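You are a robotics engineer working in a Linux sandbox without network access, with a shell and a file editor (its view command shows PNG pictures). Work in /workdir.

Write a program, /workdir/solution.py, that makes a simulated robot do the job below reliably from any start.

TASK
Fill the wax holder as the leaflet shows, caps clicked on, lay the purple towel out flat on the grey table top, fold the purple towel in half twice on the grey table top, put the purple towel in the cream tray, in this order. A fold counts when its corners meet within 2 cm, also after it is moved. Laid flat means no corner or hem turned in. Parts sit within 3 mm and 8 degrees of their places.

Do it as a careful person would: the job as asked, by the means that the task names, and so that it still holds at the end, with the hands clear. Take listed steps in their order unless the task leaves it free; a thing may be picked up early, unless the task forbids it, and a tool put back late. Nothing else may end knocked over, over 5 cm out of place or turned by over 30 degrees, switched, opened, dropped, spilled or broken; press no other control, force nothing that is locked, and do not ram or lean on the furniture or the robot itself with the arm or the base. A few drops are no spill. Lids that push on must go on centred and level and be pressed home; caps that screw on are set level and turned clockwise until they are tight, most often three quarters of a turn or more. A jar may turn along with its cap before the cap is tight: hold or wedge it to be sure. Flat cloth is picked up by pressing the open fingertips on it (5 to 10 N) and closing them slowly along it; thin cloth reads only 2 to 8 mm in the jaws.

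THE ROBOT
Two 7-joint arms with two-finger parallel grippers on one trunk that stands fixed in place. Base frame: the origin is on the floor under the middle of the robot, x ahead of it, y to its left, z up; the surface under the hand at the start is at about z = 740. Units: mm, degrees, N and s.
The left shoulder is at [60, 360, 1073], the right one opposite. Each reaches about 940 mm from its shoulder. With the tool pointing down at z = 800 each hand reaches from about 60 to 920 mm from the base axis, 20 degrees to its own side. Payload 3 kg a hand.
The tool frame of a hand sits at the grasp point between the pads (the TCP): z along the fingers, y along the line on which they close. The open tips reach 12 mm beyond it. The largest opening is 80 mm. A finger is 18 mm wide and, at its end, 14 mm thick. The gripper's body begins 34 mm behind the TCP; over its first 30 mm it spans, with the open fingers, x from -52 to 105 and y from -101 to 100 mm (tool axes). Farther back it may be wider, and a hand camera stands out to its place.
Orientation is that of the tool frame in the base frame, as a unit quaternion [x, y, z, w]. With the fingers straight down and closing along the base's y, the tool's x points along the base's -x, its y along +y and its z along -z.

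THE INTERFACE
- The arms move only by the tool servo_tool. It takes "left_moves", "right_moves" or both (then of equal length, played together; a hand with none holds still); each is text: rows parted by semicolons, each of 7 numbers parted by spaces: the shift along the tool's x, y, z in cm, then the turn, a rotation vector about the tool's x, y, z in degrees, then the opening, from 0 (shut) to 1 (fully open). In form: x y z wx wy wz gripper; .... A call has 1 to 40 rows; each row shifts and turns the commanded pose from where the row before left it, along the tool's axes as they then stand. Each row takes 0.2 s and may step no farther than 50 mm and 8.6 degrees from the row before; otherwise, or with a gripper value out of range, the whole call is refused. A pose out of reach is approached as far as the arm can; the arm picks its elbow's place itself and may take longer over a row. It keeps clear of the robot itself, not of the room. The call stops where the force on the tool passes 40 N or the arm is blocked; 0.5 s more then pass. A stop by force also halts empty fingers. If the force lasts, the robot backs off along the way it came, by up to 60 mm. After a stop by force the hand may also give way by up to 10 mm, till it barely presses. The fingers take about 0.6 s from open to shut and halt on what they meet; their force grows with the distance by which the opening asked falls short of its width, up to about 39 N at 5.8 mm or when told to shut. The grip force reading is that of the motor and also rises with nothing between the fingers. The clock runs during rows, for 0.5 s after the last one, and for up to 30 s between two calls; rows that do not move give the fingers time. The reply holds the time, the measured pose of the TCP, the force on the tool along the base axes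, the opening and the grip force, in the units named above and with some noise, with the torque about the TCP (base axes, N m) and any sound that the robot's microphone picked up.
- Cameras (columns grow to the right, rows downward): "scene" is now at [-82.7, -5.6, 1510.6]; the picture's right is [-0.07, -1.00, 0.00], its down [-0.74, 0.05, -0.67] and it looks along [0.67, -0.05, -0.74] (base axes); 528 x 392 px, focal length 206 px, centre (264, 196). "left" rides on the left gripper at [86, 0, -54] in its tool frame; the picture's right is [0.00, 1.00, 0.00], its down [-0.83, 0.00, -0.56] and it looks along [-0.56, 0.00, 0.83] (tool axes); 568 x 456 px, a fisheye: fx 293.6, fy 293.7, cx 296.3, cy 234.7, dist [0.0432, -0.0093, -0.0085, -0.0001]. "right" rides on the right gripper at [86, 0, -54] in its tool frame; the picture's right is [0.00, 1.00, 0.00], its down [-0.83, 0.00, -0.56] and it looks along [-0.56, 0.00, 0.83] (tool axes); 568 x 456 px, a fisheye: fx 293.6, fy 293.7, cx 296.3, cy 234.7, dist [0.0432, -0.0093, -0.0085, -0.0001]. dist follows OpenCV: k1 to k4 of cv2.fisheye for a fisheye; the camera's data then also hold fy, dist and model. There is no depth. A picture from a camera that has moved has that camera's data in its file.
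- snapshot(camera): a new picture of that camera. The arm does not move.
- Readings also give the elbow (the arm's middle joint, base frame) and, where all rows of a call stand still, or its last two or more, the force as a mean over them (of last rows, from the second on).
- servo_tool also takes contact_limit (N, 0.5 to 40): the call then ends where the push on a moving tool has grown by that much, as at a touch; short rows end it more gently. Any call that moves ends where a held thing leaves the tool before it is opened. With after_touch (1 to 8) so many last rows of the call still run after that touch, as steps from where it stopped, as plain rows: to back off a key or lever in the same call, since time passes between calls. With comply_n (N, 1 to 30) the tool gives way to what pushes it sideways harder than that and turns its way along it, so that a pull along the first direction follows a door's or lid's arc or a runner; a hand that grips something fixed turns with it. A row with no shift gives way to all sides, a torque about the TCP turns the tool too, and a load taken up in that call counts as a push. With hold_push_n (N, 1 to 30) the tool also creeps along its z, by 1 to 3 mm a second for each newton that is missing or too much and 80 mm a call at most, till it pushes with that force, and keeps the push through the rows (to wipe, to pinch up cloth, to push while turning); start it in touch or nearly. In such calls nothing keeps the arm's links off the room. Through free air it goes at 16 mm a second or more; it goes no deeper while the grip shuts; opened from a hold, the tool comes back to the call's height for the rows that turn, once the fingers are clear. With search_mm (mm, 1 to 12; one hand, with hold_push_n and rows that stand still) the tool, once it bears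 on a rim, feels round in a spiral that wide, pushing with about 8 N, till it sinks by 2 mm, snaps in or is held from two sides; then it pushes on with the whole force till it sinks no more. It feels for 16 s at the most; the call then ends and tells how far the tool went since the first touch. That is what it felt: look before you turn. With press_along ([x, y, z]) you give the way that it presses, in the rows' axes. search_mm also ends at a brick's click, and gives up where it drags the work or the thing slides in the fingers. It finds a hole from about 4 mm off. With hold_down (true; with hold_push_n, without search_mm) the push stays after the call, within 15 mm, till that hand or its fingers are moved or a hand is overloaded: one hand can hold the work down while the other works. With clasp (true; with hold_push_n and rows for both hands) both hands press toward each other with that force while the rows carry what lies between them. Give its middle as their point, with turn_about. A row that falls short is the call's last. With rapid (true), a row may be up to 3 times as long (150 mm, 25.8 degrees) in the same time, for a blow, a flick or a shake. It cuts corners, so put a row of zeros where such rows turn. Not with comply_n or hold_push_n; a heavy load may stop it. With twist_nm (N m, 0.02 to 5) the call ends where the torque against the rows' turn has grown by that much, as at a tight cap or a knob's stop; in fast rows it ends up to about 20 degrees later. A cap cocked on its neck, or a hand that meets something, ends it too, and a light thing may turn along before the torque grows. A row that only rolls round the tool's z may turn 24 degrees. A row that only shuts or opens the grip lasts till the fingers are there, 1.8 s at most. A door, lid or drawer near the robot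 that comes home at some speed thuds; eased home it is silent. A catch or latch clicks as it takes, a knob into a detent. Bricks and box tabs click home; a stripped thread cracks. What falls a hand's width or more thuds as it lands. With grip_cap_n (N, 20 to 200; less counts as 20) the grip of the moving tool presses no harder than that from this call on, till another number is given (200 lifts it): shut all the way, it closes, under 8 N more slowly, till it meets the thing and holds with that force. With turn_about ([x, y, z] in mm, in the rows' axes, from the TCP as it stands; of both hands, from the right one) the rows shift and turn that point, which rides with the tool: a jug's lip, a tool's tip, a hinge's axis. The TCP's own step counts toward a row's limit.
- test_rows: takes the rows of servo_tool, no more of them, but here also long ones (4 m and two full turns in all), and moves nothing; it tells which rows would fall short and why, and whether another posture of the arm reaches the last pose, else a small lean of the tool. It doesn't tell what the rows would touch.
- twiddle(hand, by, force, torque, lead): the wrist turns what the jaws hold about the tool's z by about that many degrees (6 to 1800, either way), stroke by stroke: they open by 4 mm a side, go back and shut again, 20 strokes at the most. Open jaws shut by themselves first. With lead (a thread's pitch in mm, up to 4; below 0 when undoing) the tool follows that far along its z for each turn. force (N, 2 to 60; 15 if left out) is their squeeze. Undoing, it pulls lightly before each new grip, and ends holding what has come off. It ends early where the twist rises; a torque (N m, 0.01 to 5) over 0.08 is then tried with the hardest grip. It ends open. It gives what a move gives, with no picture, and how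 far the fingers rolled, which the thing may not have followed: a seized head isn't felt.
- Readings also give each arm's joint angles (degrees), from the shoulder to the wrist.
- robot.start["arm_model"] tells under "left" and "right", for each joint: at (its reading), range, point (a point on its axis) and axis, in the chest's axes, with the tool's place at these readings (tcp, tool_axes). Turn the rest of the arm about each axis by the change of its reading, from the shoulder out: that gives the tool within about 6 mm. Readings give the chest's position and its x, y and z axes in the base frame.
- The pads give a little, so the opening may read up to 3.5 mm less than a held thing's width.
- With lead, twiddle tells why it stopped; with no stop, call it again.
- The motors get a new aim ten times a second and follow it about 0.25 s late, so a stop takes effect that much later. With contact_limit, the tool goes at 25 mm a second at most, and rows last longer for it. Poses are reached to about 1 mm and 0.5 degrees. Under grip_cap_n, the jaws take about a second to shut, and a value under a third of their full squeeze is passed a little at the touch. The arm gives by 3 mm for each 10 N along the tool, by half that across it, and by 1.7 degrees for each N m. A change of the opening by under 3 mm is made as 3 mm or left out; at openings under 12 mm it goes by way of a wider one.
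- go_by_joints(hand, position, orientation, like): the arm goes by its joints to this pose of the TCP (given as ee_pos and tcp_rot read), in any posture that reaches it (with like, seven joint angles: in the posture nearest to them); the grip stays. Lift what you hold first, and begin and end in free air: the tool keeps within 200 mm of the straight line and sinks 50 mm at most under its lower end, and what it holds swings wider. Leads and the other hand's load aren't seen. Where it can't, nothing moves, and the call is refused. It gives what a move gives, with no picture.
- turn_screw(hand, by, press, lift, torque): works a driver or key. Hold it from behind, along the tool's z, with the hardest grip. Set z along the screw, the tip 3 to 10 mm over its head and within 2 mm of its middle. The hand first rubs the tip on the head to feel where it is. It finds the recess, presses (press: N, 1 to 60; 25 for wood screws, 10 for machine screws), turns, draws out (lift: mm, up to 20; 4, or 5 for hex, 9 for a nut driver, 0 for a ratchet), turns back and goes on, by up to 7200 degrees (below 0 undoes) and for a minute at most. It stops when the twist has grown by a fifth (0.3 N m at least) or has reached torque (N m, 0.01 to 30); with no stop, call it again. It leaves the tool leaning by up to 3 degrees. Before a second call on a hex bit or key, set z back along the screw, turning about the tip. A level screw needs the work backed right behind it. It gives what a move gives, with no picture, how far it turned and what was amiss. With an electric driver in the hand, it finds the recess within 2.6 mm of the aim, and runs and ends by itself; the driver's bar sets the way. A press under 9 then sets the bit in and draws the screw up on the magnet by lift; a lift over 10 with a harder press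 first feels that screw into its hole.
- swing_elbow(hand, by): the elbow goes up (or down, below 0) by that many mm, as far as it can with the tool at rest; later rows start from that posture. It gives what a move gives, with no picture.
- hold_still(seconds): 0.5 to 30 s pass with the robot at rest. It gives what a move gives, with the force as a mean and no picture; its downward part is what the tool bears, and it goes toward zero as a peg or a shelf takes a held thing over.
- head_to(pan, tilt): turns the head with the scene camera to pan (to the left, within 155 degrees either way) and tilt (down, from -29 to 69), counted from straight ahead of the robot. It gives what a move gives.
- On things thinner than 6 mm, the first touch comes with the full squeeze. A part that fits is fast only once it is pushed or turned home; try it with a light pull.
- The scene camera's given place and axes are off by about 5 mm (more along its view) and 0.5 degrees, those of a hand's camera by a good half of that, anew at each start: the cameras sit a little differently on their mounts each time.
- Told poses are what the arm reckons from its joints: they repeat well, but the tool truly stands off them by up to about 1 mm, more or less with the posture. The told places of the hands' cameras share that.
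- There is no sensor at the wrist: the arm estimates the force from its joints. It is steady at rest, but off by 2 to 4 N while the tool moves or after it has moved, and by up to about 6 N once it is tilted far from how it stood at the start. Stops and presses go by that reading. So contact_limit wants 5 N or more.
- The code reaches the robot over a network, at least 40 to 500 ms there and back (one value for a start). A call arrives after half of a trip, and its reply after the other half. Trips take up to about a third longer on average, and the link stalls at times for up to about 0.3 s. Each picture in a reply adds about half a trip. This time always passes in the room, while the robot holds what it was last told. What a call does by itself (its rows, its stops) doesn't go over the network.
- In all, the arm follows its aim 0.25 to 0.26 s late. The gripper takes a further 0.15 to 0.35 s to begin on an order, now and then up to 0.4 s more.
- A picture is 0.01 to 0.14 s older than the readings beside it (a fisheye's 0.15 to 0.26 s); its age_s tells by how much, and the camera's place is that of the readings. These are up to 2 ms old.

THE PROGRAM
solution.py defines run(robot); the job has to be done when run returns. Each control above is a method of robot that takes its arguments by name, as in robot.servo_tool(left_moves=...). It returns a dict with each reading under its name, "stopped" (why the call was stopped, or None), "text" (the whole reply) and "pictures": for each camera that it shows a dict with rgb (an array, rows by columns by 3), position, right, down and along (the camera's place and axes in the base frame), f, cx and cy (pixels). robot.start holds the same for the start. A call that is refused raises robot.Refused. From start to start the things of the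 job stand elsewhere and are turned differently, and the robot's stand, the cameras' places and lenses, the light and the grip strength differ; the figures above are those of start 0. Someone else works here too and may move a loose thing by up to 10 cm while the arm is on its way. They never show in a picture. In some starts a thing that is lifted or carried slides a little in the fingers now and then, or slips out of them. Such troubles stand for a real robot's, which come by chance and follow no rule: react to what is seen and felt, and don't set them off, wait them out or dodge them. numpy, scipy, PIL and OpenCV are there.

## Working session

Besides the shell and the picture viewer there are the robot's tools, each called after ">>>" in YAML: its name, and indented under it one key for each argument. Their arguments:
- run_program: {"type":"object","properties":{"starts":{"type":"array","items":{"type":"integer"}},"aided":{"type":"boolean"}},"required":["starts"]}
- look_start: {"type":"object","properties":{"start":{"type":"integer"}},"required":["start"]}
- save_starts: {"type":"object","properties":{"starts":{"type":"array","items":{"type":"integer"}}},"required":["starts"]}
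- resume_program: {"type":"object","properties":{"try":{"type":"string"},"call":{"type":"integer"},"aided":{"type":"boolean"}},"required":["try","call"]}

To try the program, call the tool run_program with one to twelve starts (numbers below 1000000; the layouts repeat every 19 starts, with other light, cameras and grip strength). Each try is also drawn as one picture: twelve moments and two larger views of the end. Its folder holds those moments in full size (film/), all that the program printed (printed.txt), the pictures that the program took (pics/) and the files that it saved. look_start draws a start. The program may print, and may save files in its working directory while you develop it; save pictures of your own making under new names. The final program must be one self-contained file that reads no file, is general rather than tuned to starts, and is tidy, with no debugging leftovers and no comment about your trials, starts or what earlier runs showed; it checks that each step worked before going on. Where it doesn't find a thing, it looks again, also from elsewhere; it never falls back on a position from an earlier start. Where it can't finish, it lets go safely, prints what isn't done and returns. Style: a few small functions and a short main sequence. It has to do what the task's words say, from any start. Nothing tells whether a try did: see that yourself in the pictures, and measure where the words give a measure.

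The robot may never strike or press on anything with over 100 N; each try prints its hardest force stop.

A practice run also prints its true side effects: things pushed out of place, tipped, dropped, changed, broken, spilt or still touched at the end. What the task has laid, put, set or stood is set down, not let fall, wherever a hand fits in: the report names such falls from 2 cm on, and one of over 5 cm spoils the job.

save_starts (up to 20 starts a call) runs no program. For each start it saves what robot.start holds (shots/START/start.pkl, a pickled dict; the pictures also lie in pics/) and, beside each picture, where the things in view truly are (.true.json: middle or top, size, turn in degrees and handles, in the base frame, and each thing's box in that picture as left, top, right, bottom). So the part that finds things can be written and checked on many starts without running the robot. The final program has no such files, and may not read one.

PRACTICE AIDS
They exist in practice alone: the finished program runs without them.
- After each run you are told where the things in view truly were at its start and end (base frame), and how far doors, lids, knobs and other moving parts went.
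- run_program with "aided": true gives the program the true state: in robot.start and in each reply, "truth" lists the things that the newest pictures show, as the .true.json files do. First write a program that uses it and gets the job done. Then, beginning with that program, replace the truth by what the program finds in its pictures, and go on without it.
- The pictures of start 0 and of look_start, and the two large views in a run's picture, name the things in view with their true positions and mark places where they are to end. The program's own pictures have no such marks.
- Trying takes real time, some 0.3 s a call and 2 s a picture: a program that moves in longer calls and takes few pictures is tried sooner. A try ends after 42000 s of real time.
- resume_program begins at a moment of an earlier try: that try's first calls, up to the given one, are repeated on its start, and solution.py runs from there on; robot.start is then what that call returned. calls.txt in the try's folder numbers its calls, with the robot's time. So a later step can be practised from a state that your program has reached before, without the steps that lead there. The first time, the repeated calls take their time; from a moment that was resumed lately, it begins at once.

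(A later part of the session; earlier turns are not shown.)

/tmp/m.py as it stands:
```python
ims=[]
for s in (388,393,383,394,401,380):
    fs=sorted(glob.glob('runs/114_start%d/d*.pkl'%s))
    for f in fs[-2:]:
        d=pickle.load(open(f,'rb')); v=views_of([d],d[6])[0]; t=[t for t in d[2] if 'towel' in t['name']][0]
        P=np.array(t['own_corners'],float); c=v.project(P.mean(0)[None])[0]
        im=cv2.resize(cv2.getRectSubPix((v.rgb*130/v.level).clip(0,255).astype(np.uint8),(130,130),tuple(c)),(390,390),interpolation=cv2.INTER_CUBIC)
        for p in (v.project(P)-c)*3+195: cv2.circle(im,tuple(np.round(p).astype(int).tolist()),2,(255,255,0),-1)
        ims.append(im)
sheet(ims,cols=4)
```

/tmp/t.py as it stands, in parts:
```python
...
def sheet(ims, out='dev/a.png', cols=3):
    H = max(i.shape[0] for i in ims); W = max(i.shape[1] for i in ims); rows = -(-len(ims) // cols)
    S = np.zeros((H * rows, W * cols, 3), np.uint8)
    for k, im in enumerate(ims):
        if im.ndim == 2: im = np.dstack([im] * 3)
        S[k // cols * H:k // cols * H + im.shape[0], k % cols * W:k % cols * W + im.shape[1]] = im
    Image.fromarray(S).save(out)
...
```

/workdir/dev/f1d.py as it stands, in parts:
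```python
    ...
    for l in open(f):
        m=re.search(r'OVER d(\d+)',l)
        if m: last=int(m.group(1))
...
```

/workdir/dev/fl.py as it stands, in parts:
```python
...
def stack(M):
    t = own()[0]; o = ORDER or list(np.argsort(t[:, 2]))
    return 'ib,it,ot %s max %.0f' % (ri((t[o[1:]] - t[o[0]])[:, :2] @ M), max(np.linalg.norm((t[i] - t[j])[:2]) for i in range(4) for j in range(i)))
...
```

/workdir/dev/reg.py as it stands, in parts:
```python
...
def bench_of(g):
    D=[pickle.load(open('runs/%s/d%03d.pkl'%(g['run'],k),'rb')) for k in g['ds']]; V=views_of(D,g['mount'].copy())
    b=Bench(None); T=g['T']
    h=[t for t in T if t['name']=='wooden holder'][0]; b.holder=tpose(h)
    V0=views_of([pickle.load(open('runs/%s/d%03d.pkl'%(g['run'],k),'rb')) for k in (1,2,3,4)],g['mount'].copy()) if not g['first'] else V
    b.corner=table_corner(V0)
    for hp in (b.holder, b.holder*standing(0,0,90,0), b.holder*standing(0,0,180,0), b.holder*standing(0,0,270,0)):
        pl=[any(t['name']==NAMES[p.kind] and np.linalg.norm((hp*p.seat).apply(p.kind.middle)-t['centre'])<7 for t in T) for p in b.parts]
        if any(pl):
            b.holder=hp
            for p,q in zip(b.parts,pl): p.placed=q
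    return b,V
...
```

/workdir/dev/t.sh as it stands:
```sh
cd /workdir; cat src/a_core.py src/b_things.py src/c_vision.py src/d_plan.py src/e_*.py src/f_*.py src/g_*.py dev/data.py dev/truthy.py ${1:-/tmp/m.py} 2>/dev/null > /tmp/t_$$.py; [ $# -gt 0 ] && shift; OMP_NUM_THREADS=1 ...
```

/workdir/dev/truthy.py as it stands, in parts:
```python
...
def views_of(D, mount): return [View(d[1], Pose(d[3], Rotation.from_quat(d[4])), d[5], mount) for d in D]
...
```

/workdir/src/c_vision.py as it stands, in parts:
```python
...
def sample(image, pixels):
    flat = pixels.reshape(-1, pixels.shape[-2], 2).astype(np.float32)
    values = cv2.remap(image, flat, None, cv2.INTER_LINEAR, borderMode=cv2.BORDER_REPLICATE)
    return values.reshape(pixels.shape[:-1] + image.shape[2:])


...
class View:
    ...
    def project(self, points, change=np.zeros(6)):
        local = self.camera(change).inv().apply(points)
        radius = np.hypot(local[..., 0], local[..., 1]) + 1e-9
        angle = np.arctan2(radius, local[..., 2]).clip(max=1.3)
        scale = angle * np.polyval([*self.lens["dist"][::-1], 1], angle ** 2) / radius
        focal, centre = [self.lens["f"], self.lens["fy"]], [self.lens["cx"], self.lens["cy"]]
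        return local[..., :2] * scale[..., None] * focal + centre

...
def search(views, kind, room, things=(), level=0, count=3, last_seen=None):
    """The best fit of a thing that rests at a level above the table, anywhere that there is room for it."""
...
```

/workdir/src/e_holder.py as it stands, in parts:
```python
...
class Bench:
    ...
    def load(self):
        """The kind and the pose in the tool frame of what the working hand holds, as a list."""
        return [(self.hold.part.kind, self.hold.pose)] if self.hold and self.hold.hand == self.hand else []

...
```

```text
 square ib,it,ot [[3,-1],[16,-2],[0,0]] max 16 z7,12,20 [-57,-69][107,143]
 square ib,it,ot [[1,-3],[6,-4],[-3,-1]] max 9 z7,10,30 [-34,-77][113,140]
[[116,130,7],[114,127,14],[119,126,16],[112,128,44]] gap 7 tray [4,1]
[[123,128,7],[117,125,15],[123,123,16],[116,122,57]] gap 9 tray [7,0]
[[124,128,7],[119,124,18],[124,121,19],[116,120,62]] gap 11 tray [8,0]
 still_ ib,it,ot [[-5,-4],[0,-7],[-8,-8]] max 11 z11,12,55 [-27,-83][125,139]
 is_folded False [146,211,133,210] 0.244
looking again: the towel has come unfolded
looking again: the towel's corner can't be taken
looking again: the towel's corner can't be taken
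looking again: the towel's corner can't be taken
looking again: the towel's corner can't be taken
looking again: the towel's corner can't be taken
== lay_flat ok call 1376 t2587
 is_folded False [273,203,302,202] 0.481
F1 w[3.4, 2.7] | l L378 seen[4,-3] end[-37,-46] moved[-2,-2] err[6,-26] | r L381 seen[-2,-7] end[-45,10] moved[-6,1] err[-24,-23]
looking again: the fold's corners don't meet
looking again: the towel's corner can't be taken
looking again: the towel's corner can't be taken
looking again: the towel's corner can't be taken
looking again: the towel's corner can't be taken
== lay_flat ok call 1988 t3715
looking again: the towel's hem can't be taken
== lay_flat ok call 2033 t3764
looking again: the towel's hem can't be taken
== lay_flat ok call 2078 t3810
looking again: the towel's hem can't be taken
the towel is not folded and in the tray; not done: lay out and fold the towel and put it in the tray
END own [[297,160,751],[303,-123,756],[705,-133,746],[711,164,748]] gaps [283,502,402,414,499,297]

start 406: the program ran to its end; ended at 3525 s after 1632 calls; force stops 0; side effects: none; picture: runs/115_start406/film.png
truly, at the start (base frame, mm): wooden holder middle [638.0, 472.0, 757.0], turned -167.0 degrees; yellow wax cartridge middle [511.0, 270.0, 800.0], turned -77.0 degrees; pink wax cartridge middle [659.0, 192.0, 800.0], turned -125.0 degrees; green oil bottle middle [852.0, 309.0, 788.0], turned -42.0 degrees; blue talc shaker middle [593.0, 312.0, 780.0], turned 118.0 degrees; cartridge cap middle [702.0, 127.0, 753.0], turned -168.0 degrees; cartridge cap middle [799.0, 241.0, 753.0], turned -105.0 degrees; talc cap middle [775.0, 166.0, 748.0], turned 130.0 degrees; purple towel middle [713.0, -76.0, 768.0], its own corners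 [[629.0, -116.0, 743.0], [746.0, -85.0, 743.0], [847.0, 23.0, 748.0], [601.0, -16.0, 745.0]], 27% lying open; grey table top top [860.0, -50.0, 740.0], turned -90.0 degrees; cream tray inside top [665.0, -385.0, 744.0], turned -90.0 degrees; cream tray middle [665.0, -385.0, 754.0], turned -90.0 degrees
truly, at the end (base frame, mm): wooden holder middle [639.0, 473.0, 757.0], turned -166.0 degrees; yellow wax cartridge middle [682.0, 450.0, 806.0], turned 14.0 degrees; pink wax cartridge middle [612.0, 434.0, 806.0], turned 13.0 degrees; green oil bottle middle [668.0, 505.0, 794.0], turned -97.0 degrees; blue talc shaker middle [599.0, 490.0, 786.0], turned 14.0 degrees; cartridge cap middle [612.0, 434.0, 859.0], turned 13.0 degrees; cartridge cap middle [682.0, 450.0, 859.0], turned 14.0 degrees; talc cap middle [599.0, 490.0, 825.0], turned -171.0 degrees; purple towel middle [688.0, -469.0, 757.0], its own corners [[773.0, -545.0, 787.0], [781.0, -540.0, 747.0], [779.0, -543.0, 752.0], [778.0, -543.0, 763.0]], 25% lying open; grey table top top [860.0, -50.0, 740.0], turned -90.0 degrees; cream tray inside top [660.0, -419.0, 744.0], turned -95.0 degrees; cream tray middle [660.0, -419.0, 754.0], turned -95.0 degrees
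9,133,213] 0.243
looking again: the towel has come unfolded
== lay_flat ok call 1102 t2337
F1 w[4.0, 5.8] | l L380 seen[1,2] end[-39,-42] moved[-6,1] err[-1,-19] | r L380 seen[1,0] end[-41,17] moved[-3,1] err[-8,-14]
== spin ok call 1141 t2425
F2 w[6.5, 6.8] pre far[15,-5] near[18,0] | L260 seen[10,3] mid[9,-9] end[-16,-30] moved[0,1] | ib,it,ot [[8,-6],[23,-3],[4,-1]] max 23
 turn_t ib,it,ot [[9,-6],[23,-2],[5,-2]] max 23 z4,5,20 [-349,-105][-178,106]
 square ib,it,ot [[3,-5],[8,-4],[7,-3]] max 9 z8,4,28 [-264,-117][-118,102]
 gather at call 1189
 still_ ib,it,ot [[15,-5],[32,-7],[18,-14]] max 33 z5,0,23 [-55,-105][106,114]
 square ib,it,ot [[17,1],[36,0],[18,-4]] max 36 z3,3,20 [-55,-73][108,140]
 square ib,it,ot [[11,1],[16,-1],[17,-2]] max 17 z1,0,32 [-29,-81][115,139]
[[116,129,7],[106,130,7],[111,129,8],[117,126,48]] gap 12 tray [3,-1]
[[118,128,7],[108,129,7],[113,128,9],[121,122,53]] gap 15 tray [5,-1]
[[121,126,7],[113,128,7],[116,128,11],[126,120,55]] gap 16 tray [7,-1]
 still_ ib,it,ot [[3,-1],[8,-3],[13,-8]] max 16 z4,0,48 [-25,-82][129,137]
 is_folded False [142,206,129,202] 0.234
looking again: the towel has come unfolded
looking again: the towel's corner can't be taken
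== lay_flat ok call 1482 t3194
F1 w[4.0, 4.7] | l L380 seen[2,1] end[-36,-43] moved[-7,2] err[3,-19] | r L364 seen[6,-1] end[-46,15] moved[-3,1] err[-10,-14]
== spin ok call 1521 t3282
F2 w[6.8, 6.5] pre far[10,-4] near[17,2] | L255 seen[7,3] mid[10,-7] end[-27,-26] moved[1,0] | ib,it,ot [[14,-8],[16,-7],[6,-6]] max 17
 turn_t ib,it,ot [[19,-10],[23,-13],[13,-14]] max 27 z5,10,22 [-345,-100][-179,100]
 square ib,it,ot [[11,-12],[11,-15],[6,-13]] max 19 z4,10,35 [-270,-112][-116,101]
 gather at call 1569
 still_ ib,it,ot [[16,-9],[12,-6],[6,-8]] max 18 z5,11,21 [-52,-104][101,104]
 square ib,it,ot [[16,-3],[12,0],[4,-1]] max 16 z5,10,20 [-55,-62][101,138]
 square ib,it,ot [[12,-1],[10,0],[6,0]] max 12 z3,9,22 [-34,-74][113,138]
[[111,130,7],[117,128,10],[117,128,21],[112,127,43]] gap 5 tray [3,-1]
[[120,127,7],[124,126,9],[124,126,20],[121,123,44]] gap 4 tray [9,-2]
[[122,127,7],[125,126,12],[125,125,23],[127,120,47]] gap 9 tray [9,-2]
 still_ ib,it,ot [[3,-2],[3,-3],[6,-8]] max 9 z5,16,40 [-27,-83][126,135]
 is_folded False [144,207,131,203] 0.235
looking again: the towel has come unfolded
the towel is not folded and in the tray; not done: lay out and fold the towel and put it in the tray
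END own [[773,-545,787],[781,-540,747],[779,-543,752],[778,-543,763]] gaps [9,6,4,5,4,1]

start 407: the program ran to its end; ended at 1605 s after 780 calls; force stops 0; side effects: none; picture: runs/115_start407/film.png
truly, at the start (base frame, mm): wooden holder middle [625.0, 269.0, 757.0], turned 163.0 degrees; yellow wax cartridge middle [762.0, 199.0, 800.0], turned 17.0 degrees; pink wax cartridge middle [770.0, 124.0, 800.0], turned 64.0 degrees; green oil bottle middle [787.0, 475.0, 788.0], turned -71.0 degrees; blue talc shaker middle [633.0, 405.0, 780.0], turned 47.0 degrees; cartridge cap middle [747.0, 306.0, 753.0], turned 80.0 degrees; cartridge cap middle [918.0, 273.0, 753.0], turned 3.0 degrees; talc cap middle [586.0, 77.0, 748.0], turned 122.0 degrees; purple towel middle [681.0, -72.0, 769.0], its own corners [[637.0, -151.0, 743.0], [716.0, -71.0, 743.0], [747.0, 62.0, 754.0], [556.0, -68.0, 744.0]], 25% lying open; grey table top top [860.0, -50.0, 740.0], turned -90.0 degrees; cream tray inside top [665.0, -385.0, 744.0], turned -90.0 degrees; cream tray middle [665.0, -385.0, 754.0], turned -90.0 degrees
truly, at the end (base frame, mm): wooden holder middle [625.0, 268.0, 757.0], turned 163.0 degrees; yellow wax cartridge middle [651.0, 227.0, 806.0], turned -17.0 degrees; pink wax cartridge middle [582.0, 248.0, 806.0], turned 163.0 degrees; green oil bottle middle [666.0, 282.0, 794.0], turned -145.0 degrees; blue talc shaker middle [599.0, 303.0, 786.0], turned 10.0 degrees; cartridge cap middle [582.0, 248.0, 859.0], turned 163.0 degrees; cartridge cap middle [651.0, 227.0, 859.0], turned 163.0 degrees; talc cap middle [599.0, 303.0, 825.0], turned 90.0 degrees; purple towel middle [691.0, -454.0, 757.0], its own corners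 [[784.0, -526.0, 756.0], [783.0, -525.0, 747.0], [785.0, -518.0, 747.0], [779.0, -524.0, 784.0]], 25% lying open; grey table top top [860.0, -50.0, 740.0], turned -90.0 degrees; cream tray inside top [662.0, -407.0, 744.0], turned -94.0 degrees; cream tray middle [662.0, -407.0, 754.0], turned -94.0 degrees
== fill_holder ok call 233 t439
== lay_flat ok call 281 t542
F1 w[4.3, 4.3] | l L379 seen[2,1] end[-38,-44] moved[-2,0] err[-1,-16] | r L379 seen[-1,-1] end[-45,17] moved[-6,0] err[-10,-16]
== spin ok call 320 t625
F2 w[4.9, 13.0] pre far[15,-8] near[16,0] | L259 seen[8,5] mid[14,-9] end[-21,-27] moved[1,0] | ib,it,ot [[14,-6],[22,-5],[-8,1]] max 31
 turn_t ib,it,ot [[14,-6],[22,-5],[-8,-2]] max 30 z4,8,27 [-346,-105][-177,106]
 square ib,it,ot [[9,-7],[9,-7],[-9,0]] max 19 z1,7,31 [-269,-109][-119,104]
 gather at call 368
 still_ ib,it,ot [[11,0],[17,-2],[-10,12]] max 30 z3,6,24 [-66,-112][101,105]
 square ib,it,ot [[10,0],[16,-2],[-11,4]] max 28 z5,8,23 [-67,-65][100,141]
 square ib,it,ot [[3,0],[8,-4],[-9,7]] max 20 z4,4,33 [-38,-74][113,138]
[[115,125,7],[120,120,11],[114,124,12],[103,129,48]] gap 19 tray [6,1]
[[123,121,7],[127,117,12],[121,121,12],[113,126,50]] gap 17 tray [11,0]
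[[122,120,7],[127,116,13],[121,120,14],[115,123,60]] gap 14 tray [11,0]
 still_ ib,it,ot [[-1,0],[5,-4],[-7,3]] max 14 z7,6,53 [-29,-82][129,137]
 is_folded False [148,209,130,206] 0.241
looking again: the towel has come unfolded
== lay_flat ok call 628 t1277
F1 w[5.1, 4.6] | l L381 seen[1,-2] end[-39,-47] moved[0,-4] err[7,-15] | r L380 seen[-1,-3] end[-44,17] moved[-3,-3] err[-11,-11]
== spin ok call 669 t1373
F2 w[5.1, 13.8] pre far[14,-9] near[17,8] | L259 seen[8,3] mid[12,-10] end[-22,-28] moved[-1,0] | ib,it,ot [[12,-8],[19,0],[-3,-8]] max 23
 turn_t ib,it,ot [[12,-8],[19,-1],[-3,-9]] max 23 z6,11,26 [-347,-104][-177,106]
 square ib,it,ot [[6,-8],[6,-3],[-7,-7]] max 14 z4,10,33 [-267,-114][-119,101]
 gather at call 717
 still_ ib,it,ot [[11,-10],[17,-8],[-1,-12]] max 19 z6,11,24 [-60,-105][104,106]
 square ib,it,ot [[14,-2],[19,0],[0,1]] max 19 z5,11,25 [-59,-69][103,136]
 square ib,it,ot [[18,0],[18,1],[7,-2]] max 18 z3,10,29 [-38,-78][114,137]
[[115,128,7],[107,132,7],[115,130,16],[110,126,41]] gap 9 tray [3,0]
[[123,125,7],[117,129,7],[124,127,16],[119,123,42]] gap 7 tray [9,-1]
[[125,124,7],[118,126,7],[126,125,16],[124,120,44]] gap 8 tray [11,-1]
 still_ ib,it,ot [[7,-2],[8,-1],[6,-6]] max 8 z0,9,37 [-26,-85][128,135]
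done
END own [[784,-526,756],[783,-525,747],[785,-518,747],[779,-524,784]] gaps [1,8,7,5,4,8]

start 408: the program ran to its end; ended at 2039 s after 1043 calls; force stops 0; side effects: none; picture: runs/115_start408/film.png
truly, at the start (base frame, mm): wooden holder middle [532.0, 317.0, 757.0], turned -85.0 degrees; yellow wax cartridge middle [759.0, 289.0, 800.0], turned 142.0 degrees; pink wax cartridge middle [768.0, 413.0, 800.0], turned 97.0 degrees; green oil bottle middle [670.0, 381.0, 788.0], turned -42.0 degrees; blue talc shaker middle [837.0, 435.0, 780.0], turned 13.0 degrees; cartridge cap middle [742.0, 218.0, 753.0], turned 90.0 degrees; cartridge cap middle [592.0, 473.0, 753.0], turned 45.0 degrees; talc cap middle [677.0, 279.0, 748.0], turned 131.0 degrees; purple towel middle [645.0, -55.0, 768.0], its own corners [[603.0, -133.0, 743.0], [667.0, -35.0, 744.0], [689.0, 87.0, 756.0], [513.0, -77.0, 743.0]], 25% lying open; grey table top top [810.0, 0.0, 740.0], turned -90.0 degrees; cream tray inside top [615.0, -335.0, 744.0], turned -90.0 degrees; cream tray middle [615.0, -335.0, 754.0], turned -90.0 degrees
truly, at the end (base frame, mm): wooden holder middle [532.0, 317.0, 757.0], turned -85.0 degrees; yellow wax cartridge middle [562.0, 356.0, 806.0], turned 94.0 degrees; pink wax cartridge middle [568.0, 283.0, 806.0], turned 94.0 degrees; green oil bottle middle [504.0, 350.0, 794.0], turned 77.0 degrees; blue talc shaker middle [510.0, 279.0, 786.0], turned 62.0 degrees; cartridge cap middle [568.0, 283.0, 859.0], turned 95.0 degrees; cartridge cap middle [562.0, 356.0, 859.0], turned 94.0 degrees; talc cap middle [510.0, 279.0, 825.0], turned -30.0 degrees; purple towel middle [651.0, 5.0, 744.0], its own corners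 [[856.0, 148.0, 743.0], [865.0, -116.0, 743.0], [450.0, -153.0, 744.0], [439.0, 139.0, 746.0]], 96% lying open; grey table top top [810.0, 0.0, 740.0], turned -90.0 degrees; cream tray inside top [615.0, -335.0, 744.0], turned -90.0 degrees; cream tray middle [615.0, -335.0, 754.0], turned -90.0 degrees
== fill_holder ok call 200 t338
looking again: the towel's corner can't be taken
looking again: the towel's corner can't be taken
looking again: the towel's corner can't be taken
the towel does not lie flat; not done: lay out and fold the towel and put it in the tray
END own [[895,134,743],[899,-133,743],[523,-138,795],[522,128,743]] gaps [267,461,376,373,459,266]

start 409: the program ran to its end; ended at 4249 s after 2292 calls; force stops 0; side effects: none; picture: runs/115_start409/film.png
truly, at the start (base frame, mm): wooden holder middle [466.0, 228.0, 757.0], turned -91.0 degrees; yellow wax cartridge middle [664.0, 169.0, 800.0], turned 115.0 degrees; pink wax cartridge middle [787.0, -27.0, 800.0], turned 60.0 degrees; green oil bottle middle [708.0, 306.0, 788.0], turned 12.0 degrees; blue talc shaker middle [788.0, 180.0, 780.0], turned 107.0 degrees; cartridge cap middle [775.0, 341.0, 753.0], turned 7.0 degrees; cartridge cap middle [634.0, 371.0, 753.0], turned -155.0 degrees; talc cap middle [796.0, 106.0, 748.0], turned 49.0 degrees; purple towel middle [630.0, -112.0, 767.0], its own corners [[560.0, -167.0, 743.0], [664.0, -111.0, 743.0], [730.0, 3.0, 754.0], [501.0, -79.0, 743.0]], 25% lying open; grey table top top [760.0, -100.0, 740.0], turned -90.0 degrees; cream tray inside top [565.0, -435.0, 744.0], turned -90.0 degrees; cream tray middle [565.0, -435.0, 754.0], turned -90.0 degrees
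truly, at the end (base frame, mm): wooden holder middle [466.0, 228.0, 757.0], turned -91.0 degrees; yellow wax cartridge middle [500.0, 263.0, 806.0], turned 90.0 degrees; pink wax cartridge middle [499.0, 191.0, 806.0], turned -91.0 degrees; green oil bottle middle [441.0, 263.0, 794.0], turned 67.0 degrees; blue talc shaker middle [441.0, 192.0, 786.0], turned 136.0 degrees; cartridge cap middle [500.0, 263.0, 859.0], turned -91.0 degrees; cartridge cap middle [499.0, 191.0, 859.0], turned -91.0 degrees; talc cap middle [441.0, 192.0, 825.0], turned 94.0 degrees; purple towel middle [585.0, -526.0, 757.0], its own corners [[674.0, -595.0, 788.0], [671.0, -597.0, 747.0], [668.0, -599.0, 753.0], [672.0, -602.0, 760.0]], 25% lying open; grey table top top [760.0, -100.0, 740.0], turned -90.0 degrees; cream tray inside top [559.0, -476.0, 744.0], turned -97.0 degrees; cream tray middle [559.0, -476.0, 754.0], turned -97.0 degrees
towel's corner can't be taken
looking again: the towel's corner can't be taken
== lay_flat ok call 1767 t3251
F1 w[4.0, 4.7] | l L378 seen[5,1] end[-36,-41] moved[3,2] err[3,-18] | r L378 seen[0,-2] end[-43,16] moved[-5,1] err[-8,-13]
== spin ok call 1806 t3322
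F2 w[4.7, 7.8] pre far[14,-5] near[18,4] | L259 seen[9,6] mid[12,-7] end[-20,-28] moved[0,1] | ib,it,ot [[12,-6],[22,-3],[0,2]] max 23
 turn_t ib,it,ot [[12,-6],[20,-6],[-1,-1]] max 22 z3,9,20 [-345,-106][-176,105]
 square ib,it,ot [[11,-8],[11,-7],[-2,-1]] max 14 z2,9,27 [-268,-113][-119,102]
 gather at call 1854
 still_ ib,it,ot [[8,1],[13,0],[-6,3]] max 19 z4,9,19 [-60,-103][99,108]
 square ib,it,ot [[8,1],[14,0],[-7,4]] max 22 z4,9,20 [-60,-72][101,137]
 square ib,it,ot [[7,0],[7,-1],[-7,5]] max 16 z3,9,26 [-37,-77][114,137]
[[111,125,7],[116,126,9],[117,124,15],[108,129,37]] gap 10 tray [3,0]
[[116,123,7],[121,123,9],[123,121,15],[118,125,39]] gap 7 tray [8,-1]
[[112,120,8],[118,121,10],[123,119,16],[120,118,57]] gap 11 tray [8,-1]
 still_ ib,it,ot [[6,0],[11,-1],[8,-2]] max 11 z2,8,49 [-31,-85][125,136]
 is_folded False [146,211,132,204] 0.240
looking again: the towel has come unfolded
looking again: the towel's corner can't be taken
== lay_flat ok call 2142 t3965
F1 w[4.7, 4.0] | l L381 seen[1,-1] end[-38,-44] moved[-3,0] err[-1,-19] | r L379 seen[0,-2] end[-42,16] moved[-4,1] err[-7,-15]
== spin ok call 2181 t4040
F2 w[5.0, 6.5] pre far[15,-5] near[18,-1] | L256 seen[7,9] mid[9,-9] end[-27,-26] moved[1,1] | ib,it,ot [[10,-9],[15,0],[-8,3]] max 23
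 turn_t ib,it,ot [[10,-9],[15,0],[-8,2]] max 23 z3,8,20 [-343,-102][-180,108]
 square ib,it,ot [[0,-10],[0,-1],[-6,3]] max 15 z5,10,37 [-274,-118][-117,103]
 gather at call 2229
 still_ ib,it,ot [[3,-2],[8,3],[-15,7]] max 23 z4,9,21 [-57,-104][106,110]
 square ib,it,ot [[3,-3],[8,3],[-14,3]] max 22 z4,8,21 [-59,-69][102,137]
 square ib,it,ot [[3,-3],[4,1],[-10,3]] max 15 z3,9,28 [-35,-77][114,137]
[[117,125,7],[120,122,10],[120,126,16],[108,129,37]] gap 14 tray [6,-1]
[[122,124,7],[123,121,12],[122,125,18],[112,127,41]] gap 12 tray [8,-1]
[[117,122,7],[120,119,13],[122,124,20],[115,125,48]] gap 7 tray [8,-1]
 still_ ib,it,ot [[2,-3],[5,1],[-2,3]] max 7 z6,13,41 [-31,-83][124,135]
 is_folded False [146,209,130,202] 0.235
looking again: the towel has come unfolded
the towel is not folded and in the tray; not done: lay out and fold the towel and put it in the tray
END own [[674,-595,788],[671,-597,747],[668,-599,753],[672,-602,760]] gaps [4,7,4,7,5,5]

start 410: the program ran to its end; ended at 1322 s after 652 calls; force stops 0; side effects: none; picture: runs/115_start410/film.png
truly, at the start (base frame, mm): wooden holder middle [577.0, 380.0, 757.0], turned 74.0 degrees; yellow wax cartridge middle [858.0, 294.0, 800.0], turned -14.0 degrees; pink wax cartridge middle [631.0, 234.0, 800.0], turned 77.0 degrees; green oil bottle middle [624.0, 552.0, 788.0], turned 77.0 degrees; blue talc shaker middle [530.0, 541.0, 780.0], turned -76.0 degrees; cartridge cap middle [865.0, 204.0, 753.0], turned 161.0 degrees; cartridge cap middle [693.0, 381.0, 753.0], turned 105.0 degrees; talc cap middle [780.0, 394.0, 748.0], turned -166.0 degrees; purple towel middle [600.0, 13.0, 767.0], its own corners [[545.0, -63.0, 743.0], [637.0, 16.0, 742.0], [686.0, 140.0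, 756.0], [466.0, 31.0, 745.0]], 27% lying open; grey table top top [810.0, 50.0, 740.0], turned -90.0 degrees; cream tray inside top [615.0, -285.0, 744.0], turned -90.0 degrees; cream tray middle [615.0, -285.0, 754.0], turned -90.0 degrees
truly, at the end (base frame, mm): wooden holder middle [577.0, 380.0, 757.0], turned 74.0 degrees; yellow wax cartridge middle [537.0, 354.0, 806.0], turned -105.0 degrees; pink wax cartridge middle [557.0, 424.0, 806.0], turned 75.0 degrees; green oil bottle middle [592.0, 337.0, 794.0], turned 27.0 degrees; blue talc shaker middle [613.0, 408.0, 786.0], turned 142.0 degrees; cartridge cap middle [537.0, 354.0, 859.0], turned -105.0 degrees; cartridge cap middle [557.0, 424.0, 859.0], turned -105.0 degrees; talc cap middle [613.0, 408.0, 825.0], turned 166.0 degrees; purple towel middle [646.0, -341.0, 757.0], its own corners [[742.0, -403.0, 747.0], [736.0, -417.0, 784.0], [742.0, -411.0, 755.0], [742.0, -409.0, 747.0]], 25% lying open; grey table top top [810.0, 50.0, 740.0], turned -90.0 degrees; cream tray inside top [614.0, -295.0, 744.0], turned -92.0 degrees; cream tray middle [614.0, -295.0, 754.0], turned -92.0 degrees
looking again: the part slipped out
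SLID pink cartridge [-0.0,-0.0,12.4] [0.0,0.0,0.0]
looking again: the cartridge cap is not where it was
looking again: the part slipped out
== fill_holder ok call 421 t859
== lay_flat ok call 502 t1024
F1 w[6.5, 4.8] | l L380 seen[1,2] end[-38,-43] moved[-5,0] err[4,-16] | r L380 seen[3,1] end[-37,17] moved[-3,0] err[-4,-13]
== spin ok call 541 t1103
F2 w[7.4, 10.6] pre far[13,-4] near[16,4] | L245 seen[11,5] mid[12,-5] end[-27,-27] moved[-1,0] | ib,it,ot [[12,-2],[20,-8],[11,-7]] max 22
 turn_t ib,it,ot [[13,-1],[21,-7],[13,-7]] max 22 z6,10,27 [-346,-109][-174,100]
 square ib,it,ot [[12,-2],[12,-8],[8,-9]] max 14 z4,10,34 [-268,-122][-120,96]
 gather at call 589
 still_ ib,it,ot [[14,-1],[17,-1],[11,-3]] max 17 z8,13,25 [-60,-109][105,111]
 square ib,it,ot [[13,-1],[16,-1],[9,0]] max 16 z4,10,18 [-63,-63][105,138]
 square ib,it,ot [[13,0],[16,0],[13,0]] max 16 z2,8,18 [-38,-70][112,140]
[[105,132,7],[114,132,7],[114,132,15],[115,130,38]] gap 10 tray [2,1]
[[113,130,7],[119,130,7],[120,130,14],[124,126,42]] gap 12 tray [6,0]
[[118,128,7],[124,128,7],[126,128,15],[132,122,44]] gap 15 tray [10,0]
 still_ ib,it,ot [[6,0],[8,0],[14,-6]] max 15 z0,8,37 [-28,-80][133,138]
done
END own [[742,-403,747],[736,-417,784],[742,-411,755],[742,-409,747]] gaps [15,8,8,6,10,2]

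start 413: the program ran to its end; ended at 2954 s after 1408 calls; force stops 0; side effects: none; picture: runs/115_start413/film.png
truly, at the start (base frame, mm): wooden holder middle [586.0, 277.0, 757.0], turned 114.0 degrees; yellow wax cartridge middle [762.0, 263.0, 800.0], turned -47.0 degrees; pink wax cartridge middle [824.0, 202.0, 800.0], turned -55.0 degrees; green oil bottle middle [738.0, 435.0, 788.0], turned -162.0 degrees; blue talc shaker middle [825.0, 86.0, 780.0], turned 164.0 degrees; cartridge cap middle [727.0, 370.0, 753.0], turned -108.0 degrees; cartridge cap middle [829.0, 363.0, 753.0], turned 154.0 degrees; talc cap middle [831.0, 450.0, 748.0], turned -161.0 degrees; purple towel middle [686.0, -42.0, 771.0], its own corners [[611.0, -93.0, 743.0], [719.0, -42.0, 744.0], [796.0, 65.0, 756.0], [555.0, -4.0, 745.0]], 26% lying open; grey table top top [810.0, 0.0, 740.0], turned -90.0 degrees; cream tray inside top [615.0, -335.0, 744.0], turned -90.0 degrees; cream tray middle [615.0, -335.0, 754.0], turned -90.0 degrees
truly, at the end (base frame, mm): wooden holder middle [585.0, 279.0, 757.0], turned 113.0 degrees; yellow wax cartridge middle [569.0, 234.0, 806.0], turned -70.0 degrees; pink wax cartridge middle [543.0, 300.0, 806.0], turned -68.0 degrees; green oil bottle middle [623.0, 256.0, 794.0], turned 76.0 degrees; blue talc shaker middle [596.0, 322.0, 786.0], turned 47.0 degrees; cartridge cap middle [569.0, 234.0, 859.0], turned -70.0 degrees; cartridge cap middle [543.0, 300.0, 859.0], turned 112.0 degrees; talc cap middle [596.0, 322.0, 825.0], turned 113.0 degrees; purple towel middle [636.0, -424.0, 758.0], its own corners [[716.0, -505.0, 785.0], [728.0, -487.0, 747.0], [726.0, -492.0, 749.0], [725.0,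 -497.0, 749.0]], 25% lying open; grey table top top [810.0, 0.0, 740.0], turned -90.0 degrees; cream tray inside top [609.0, -372.0, 744.0], turned -96.0 degrees; cream tray middle [609.0, -372.0, 754.0], turned -96.0 degrees
8]] gap 17 tray [6,-1]
[[119,111,24],[131,116,36],[139,112,40],[109,115,70]] gap 30 tray [6,-1]
 still_ ib,it,ot [[12,5],[20,2],[-10,5]] max 30 z12,16,46 [-29,-86][139,140]
 is_folded False [145,212,126,206] 0.236
looking again: the towel has come unfolded
== lay_flat ok call 910 t1918
F1 w[6.8, 5.0] | l L377 seen[7,2] end[-31,-39] moved[1,1] err[7,-16] | r L381 seen[1,-1] end[-39,17] moved[-2,0] err[-6,-13]
== spin ok call 949 t1995
F2 w[5.0, 14.4] pre far[13,-5] near[17,8] | L261 seen[13,5] mid[14,-7] end[-10,-26] moved[0,1] | ib,it,ot [[14,-6],[27,-3],[7,-6]] max 27
 turn_t ib,it,ot [[13,-4],[23,0],[2,-6]] max 23 z2,7,23 [-351,-106][-175,102]
 square ib,it,ot [[5,-8],[7,-5],[1,-6]] max 9 z0,5,30 [-267,-122][-119,98]
 gather at call 997
 still_ ib,it,ot [[6,6],[17,16],[2,14]] max 23 z3,4,17 [-57,-106][108,104]
 square ib,it,ot [[6,6],[18,11],[3,10]] max 21 z3,4,17 [-57,-64][110,141]
 square ib,it,ot [[4,7],[9,10],[8,10]] max 13 z3,0,25 [-34,-76][113,139]
[[111,119,7],[117,128,7],[113,126,10],[118,126,43]] gap 11 tray [4,-2]
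[[116,117,7],[123,127,8],[118,123,11],[125,123,49]] gap 11 tray [8,-1]
[[124,115,7],[129,124,7],[124,122,12],[132,119,52]] gap 11 tray [14,-2]
 still_ ib,it,ot [[1,7],[6,9],[9,4]] max 11 z5,0,45 [-23,-83][133,137]
 is_folded False [145,206,133,203] 0.237
looking again: the towel has come unfolded
looking again: the towel's corner can't be taken
== lay_flat ok call 1258 t2650
F1 w[5.8, 4.7] | l L379 seen[3,0] end[-37,-42] moved[-7,-1] err[9,-17] | r L382 seen[0,-1] end[-40,17] moved[-4,1] err[-4,-13]
== spin ok call 1297 t2728
F2 w[5.0, 7.2] pre far[13,-2] near[16,9] | L260 seen[15,3] mid[12,-4] end[-9,-30] moved[-2,3] | ib,it,ot [[14,-2],[30,-3],[7,-9]] max 30
 turn_t ib,it,ot [[14,-2],[26,-1],[6,-8]] max 26 z5,11,18 [-350,-102][-174,101]
 square ib,it,ot [[3,-4],[8,-4],[2,-9]] max 9 z6,9,29 [-271,-121][-120,97]
 gather at call 1345
 still_ ib,it,ot [[13,-6],[21,-5],[8,-8]] max 22 z4,8,19 [-57,-106][103,109]
 square ib,it,ot [[11,-1],[22,-1],[7,-1]] max 22 z5,8,20 [-60,-67][102,142]
 square ib,it,ot [[6,-1],[11,0],[9,-2]] max 11 z1,2,25 [-35,-77][113,139]
[[109,129,7],[114,128,8],[120,128,9],[122,124,33]] gap 13 tray [6,-1]
[[113,128,7],[119,127,8],[124,126,9],[130,120,44]] gap 19 tray [9,-1]
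[[117,127,7],[122,125,9],[127,124,9],[136,116,45]] gap 22 tray [12,-1]
 still_ ib,it,ot [[5,-2],[10,-2],[19,-11]] max 22 z2,2,38 [-27,-83][136,138]
done
END own [[716,-505,785],[728,-487,747],[726,-492,749],[725,-497,749]] gaps [22,16,5,12,10,5]
```

```bash
cd /workdir && python3 - <<'E'
import glob,re
for f in sorted(glob.glob('runs/115_*/printed.txt')):
    L=open(f).read().split('\n'); out=[]
    for i,l in enumerate(L):
        if l.startswith('[[') and L[i-1].startswith(' square'):
            g=[re.search(r'max (\d+)',L[k])[1] for k in (i-5,i-3,i-1)]+[re.search(r'gap (\d+)',x)[1] for x in L[i:i+3]]
            out.append('%s|%s %s>%s,%s,%s'%tuple(g))
    print(f[14:17],'   '.join(out))
E
for s in 405 408 409 404 406; do echo $s $(grep -c "lies_flat" runs/115_start$s/log.txt) $(grep "lies_flat" runs/115_start$s/log.txt | sed 's/.*True.*/T/; s/.*False.*/./' | tr -d '\n'); done
```

```text
392 12|18 17>15,13,12   19|22 10>11,10,10
393 16|15 14>10,9,10   19|46 42>47,46,46
402 13|16 13>10,12,12
403 16|17 15>12,9,7   9|29 11>10,11,11   13|28 10>11,9,8
404 20|30 28>20,17,10   8|28 11>9,14,17   12|20 14>14,14,14
405 15|18 9>7,9,11
406 8|18 8>6,9,12   15|18 13>12,11,9   9|33 17>12,15,16   19|18 12>5,4,9
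407 19|30 20>19,17,14   14|19 18>9,7,8
408 
409 17|11 10>10,10,11   18|18 9>12,13,16   21|35 26>22,24,23   14|19 16>10,7,11   15|23 15>14,12,7
410 14|17 16>10,12,15
413 10|22 13>13,15,19   14|20 15>14,17,30   9|23 13>11,11,11   9|22 11>13,19,22
405 41 .....T..................T.............TTT
408 22 ......................
409 36 .T........T.........T........T.....T
404 24 ..T........T...........T
406 24 .T....T....T....T......T
```

```bash
cd /workdir && grep "OVER\|choose_corners\|RAISED\|draw_nearer.*True" runs/115_start408/log.txt | sed 's/own.*//' | cut -c1-170; grep -n "OVER" runs/115_start408/log.txt | awk '{print $4}' | tr -d 'd' | tr '\n' ' '; cat dev/ov.sh
```

```text
   # OVER d048 seen [[511,-70],[594,-154],[748,-46],[664,87]] sides [118,187,157,219] area 0.226 
   # choose_corners 0.6s [('left', '18', '[690,84]', '58', 1), ('right', '12', '[514,-77]', '-174', -1)]
   # OVER d052 seen [[448,141],[428,-140],[738,-186],[704,118]] sides [282,314,306,258] area 0.722 
   # choose_corners 0.5s [('left', '32', '[665,121]', '61', 1), ('right', '11', '[447,135]', '134', -1)]
   # take_corners RAISED Surprise("the towel's corner can't be taken")
   # OVER d055 seen [[534,-29],[564,-91],[868,-48],[865,122]] sides [69,306,171,364] area 0.318 
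   # choose_corners 0.4s [('right', '11', '[865,-44]', '-16', -1), ('left', '32', '[573,-81]', '-104', 1)]
   # OVER d059 seen [[499,136],[522,-166],[877,1],[716,208]] sides [303,392,263,228] area 0.704 
   # choose_corners 0.8s [('left', '15', '[514,153]', '139', 1), ('right', '10', '[505,-160]', '-129', -1)]
   # OVER d063 seen [[427,121],[475,-181],[819,14],[591,196]] sides [306,396,292,180] area 0.685 
   # choose_corners 0.6s [('right', '16', '[454,-176]', '-129', -1), ('left', '19', '[437,134]', '148', 1)]
   # OVER d067 seen [[488,118],[528,-166],[871,16],[826,136]] sides [287,389,128,339] area 0.620 
   # choose_corners 0.6s [('right', '10', '[515,-159]', '-129', -1), ('left', '20', '[494,121]', '148', 1)]
   # OVER d071 seen [[489,136],[531,-158],[873,9],[797,165]] sides [298,381,173,310] area 0.671 
   # choose_corners 0.5s [('left', '13', '[868,11]', '-18', -1), ('right', '12', '[511,-154]', '-132', 1)]
   # OVER d075 seen [[456,130],[472,-185],[755,-204],[707,130]] sides [315,284,337,251] area 0.670 
   # choose_corners 0.5s [('right', '10', '[753,-202]', '-42', -1), ('left', '5', '[458,-172]', '-152', 1)]
   # take_corners RAISED Surprise("the towel's corner can't be taken")
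   # OVER d079 seen [[508,36],[514,-43],[872,-82],[881,98]] sides [79,359,179,378] area 0.387 
   # choose_corners 0.3s [('left', '18', '[870,102]', '58', 1), ('right', '27', '[508,-28]', '-151', -1)]
   # OVER d085 seen [[450,171],[439,-189],[719,-198],[704,100]] sides [360,280,298,263] area 0.723 
   # choose_corners 0.6s [('right', '17', '[708,-195]', '-50', -1), ('left', '10', '[438,-184]', '-140', 1)]
   # take_corners RAISED Surprise("the towel's corner can't be taken")
   # OVER d089 seen [[511,11],[548,-73],[840,-26],[805,92]] sides [92,296,123,306] area 0.323 
   # choose_corners 0.5s [('right', '17', '[760,-108]', '-71', -1), ('left', '12', '[518,-33]', '-162', 1)]
   # OVER d093 seen [[510,151],[488,-141],[761,-185],[881,39]] sides [293,276,254,388] area 0.763 
   # choose_corners 0.5s [('left', '11', '[510,149]', '123', 1), ('right', '19', '[501,-143]', '-138', -1)]
   # OVER d097 seen [[454,135],[433,-156],[695,-195],[825,28]] sides [292,265,258,385] area 0.747 
   # choose_corners 0.5s [('left', '13', '[451,131]', '129', 1), ('right', '19', '[443,-158]', '-136', -1)]
   # OVER d101 seen [[454,135],[430,-153],[697,-195],[824,31]] sides [289,270,260,384] area 0.754 
   # choose_corners 0.4s [('right', '11', '[835,2]', '4', 1), ('left', '9', '[449,128]', '134', -1)]
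   # OVER d107 seen [[451,154],[448,-167],[733,-138],[729,187]] sides [320,286,325,280] area 0.719 
   # choose_corners 0.7s [('left', '9', '[730,182]', '44', -1), ('right', '24', '[726,-123]', '-36', 1)]
   # OVER d113 seen [[432,140],[452,-186],[750,-193],[725,156]] sides [326,297,350,293] area 0.829 
   # choose_corners 0.6s [('left', '11', '[720,156]', '52', 1), ('right', '11', '[434,137]', '136', -1)]
   # OVER d117 seen [[458,133],[456,-163],[846,-141],[876,123]] sides [296,390,265,419] area 0.953 
   # choose_corners 0.3s [('left', '11', '[458,129]', '138', 1), ('right', '6', '[457,-160]', '-138', -1)]
   # OVER d121 seen [[452,133],[456,-161],[870,-144],[871,127]] sides [294,414,272,419] area 0.973 
   # choose_corners 0.3s [('right', '9', '[872,-137]', '-38', -1), ('left', '4', '[457,-159]', '-135', 1)]
   # OVER d125 seen [[454,122],[466,-148],[745,-160],[741,161]] sides [271,279,321,289] area 0.688 
   # choose_corners 0.8s [('right', '19', '[728,-160]', '-57', -1), ('left', '14', '[455,-132]', '-153', 1)]
   # OVER d129 seen [[451,136],[448,-147],[819,-192],[866,96]] sides [283,374,291,417] area 0.927 
   # choose_corners 0.4s [('left', '9', '[863,95]', '38', 1), ('right', '14', '[449,128]', '135', -1)]
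   # OVER d133 seen [[465,141],[466,-195],[730,-217],[725,174]] sides [337,265,391,262] area 0.775 
   # choose_corners 0.6s [('left', '9', '[717,177]', '54', 1), ('right', '17', '[457,129]', '149', -1)]
   # OVER d137 seen [[503,128],[508,-150],[916,-132],[898,137]] sides [279,409,270,395] area 0.935 
   # choose_corners 0.3s [('right', '10', '[509,-147]', '-135', -1), ('left', '35', '[500,110]', '150', 1)]
048 052 055 059 063 067 071 075 079 085 089 093 097 101 107 113 117 121 125 129 133 137 # usage: ov.sh run_folder...   short towel history
for d in "$@"; do echo "## $d"; grep -E "^   # (OVER|choose_corners|==|.*RAISED|hang |draw_nearer .*True|REL)|stopped in|out of reach|left the tool" runs/$d/log.txt | grep -v "test_rows\|changed by as much" | sed -n '/fill_holder ok\|OVER/,$p' | sed -E 's/^   # //; s/seen .* sides/sides/; s/own .* open/open/; s/ [0-9.]+s / /; s/choose_corners/cc/; s/\x27//g; s/F\[.* t[0-9.]+ //' | grep -v "${X:-^REL}" | cut -c1-${W:-190}; done
```

```bash
cd /workdir && cat > dev/ovp.py <<'E'
import re
run=sys.argv[1]; a,b=(int(sys.argv[2]),int(sys.argv[3])) if len(sys.argv)>2 else (0,999)
L=open('runs/%s/log.txt'%run).read().split('\n'); ims=[]
for i,l in enumerate(L):
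    m=re.search(r'OVER d(\d+)',l)
    if not m or not a<=int(m[1])<=b: continue
    k=int(m[1]); cc=[x for x in L[i+1:i+5] if 'choose_corners' in x]
    if not cc and 'lies_flat' not in L[i+1]: continue
    D=[pickle.load(open('runs/%s/d%03d.pkl'%(run,j),'rb')) for j in (k-1,k)]; v=views_of(D[:1],D[0][6])[0]
    t=[t for d in D for t in d[2] if 'towel' in t['name']][-1]; c=np.array(t['centre'][:2])
    g=c+np.stack(np.mgrid[260:-260:-2,230:-230:-2],-1)
    im=(sample(v.rgb,v.project(np.dstack([g,np.full(g.shape[:2],745)])))*150/v.level).clip(0,255).astype(np.uint8).copy()
    px=lambda p:(int((230-(p[1]-c[1]))/2),int((260-(p[0]-c[0]))/2))
    for n,p in enumerate(t['own_corners']): cv2.putText(im,str(n),px(p),0,0.45,(255,255,0),1); cv2.circle(im,px(p),2,(255,255,0),-1)
    for x in cc:
        for h,p in re.findall(r"\('(\w+)', '\d+', '(\[[^\]]*\])'",x): cv2.circle(im,px(eval(p)),8,(255,0,0) if h=='left' else (0,255,0),1)
    cv2.putText(im,str(k),(3,12),0,0.45,(255,255,255),1); ims.append(im)
sheet(ims,cols=6)
E
sh dev/t.sh dev/ovp.py 115_start408
```

```text
(no output)
```

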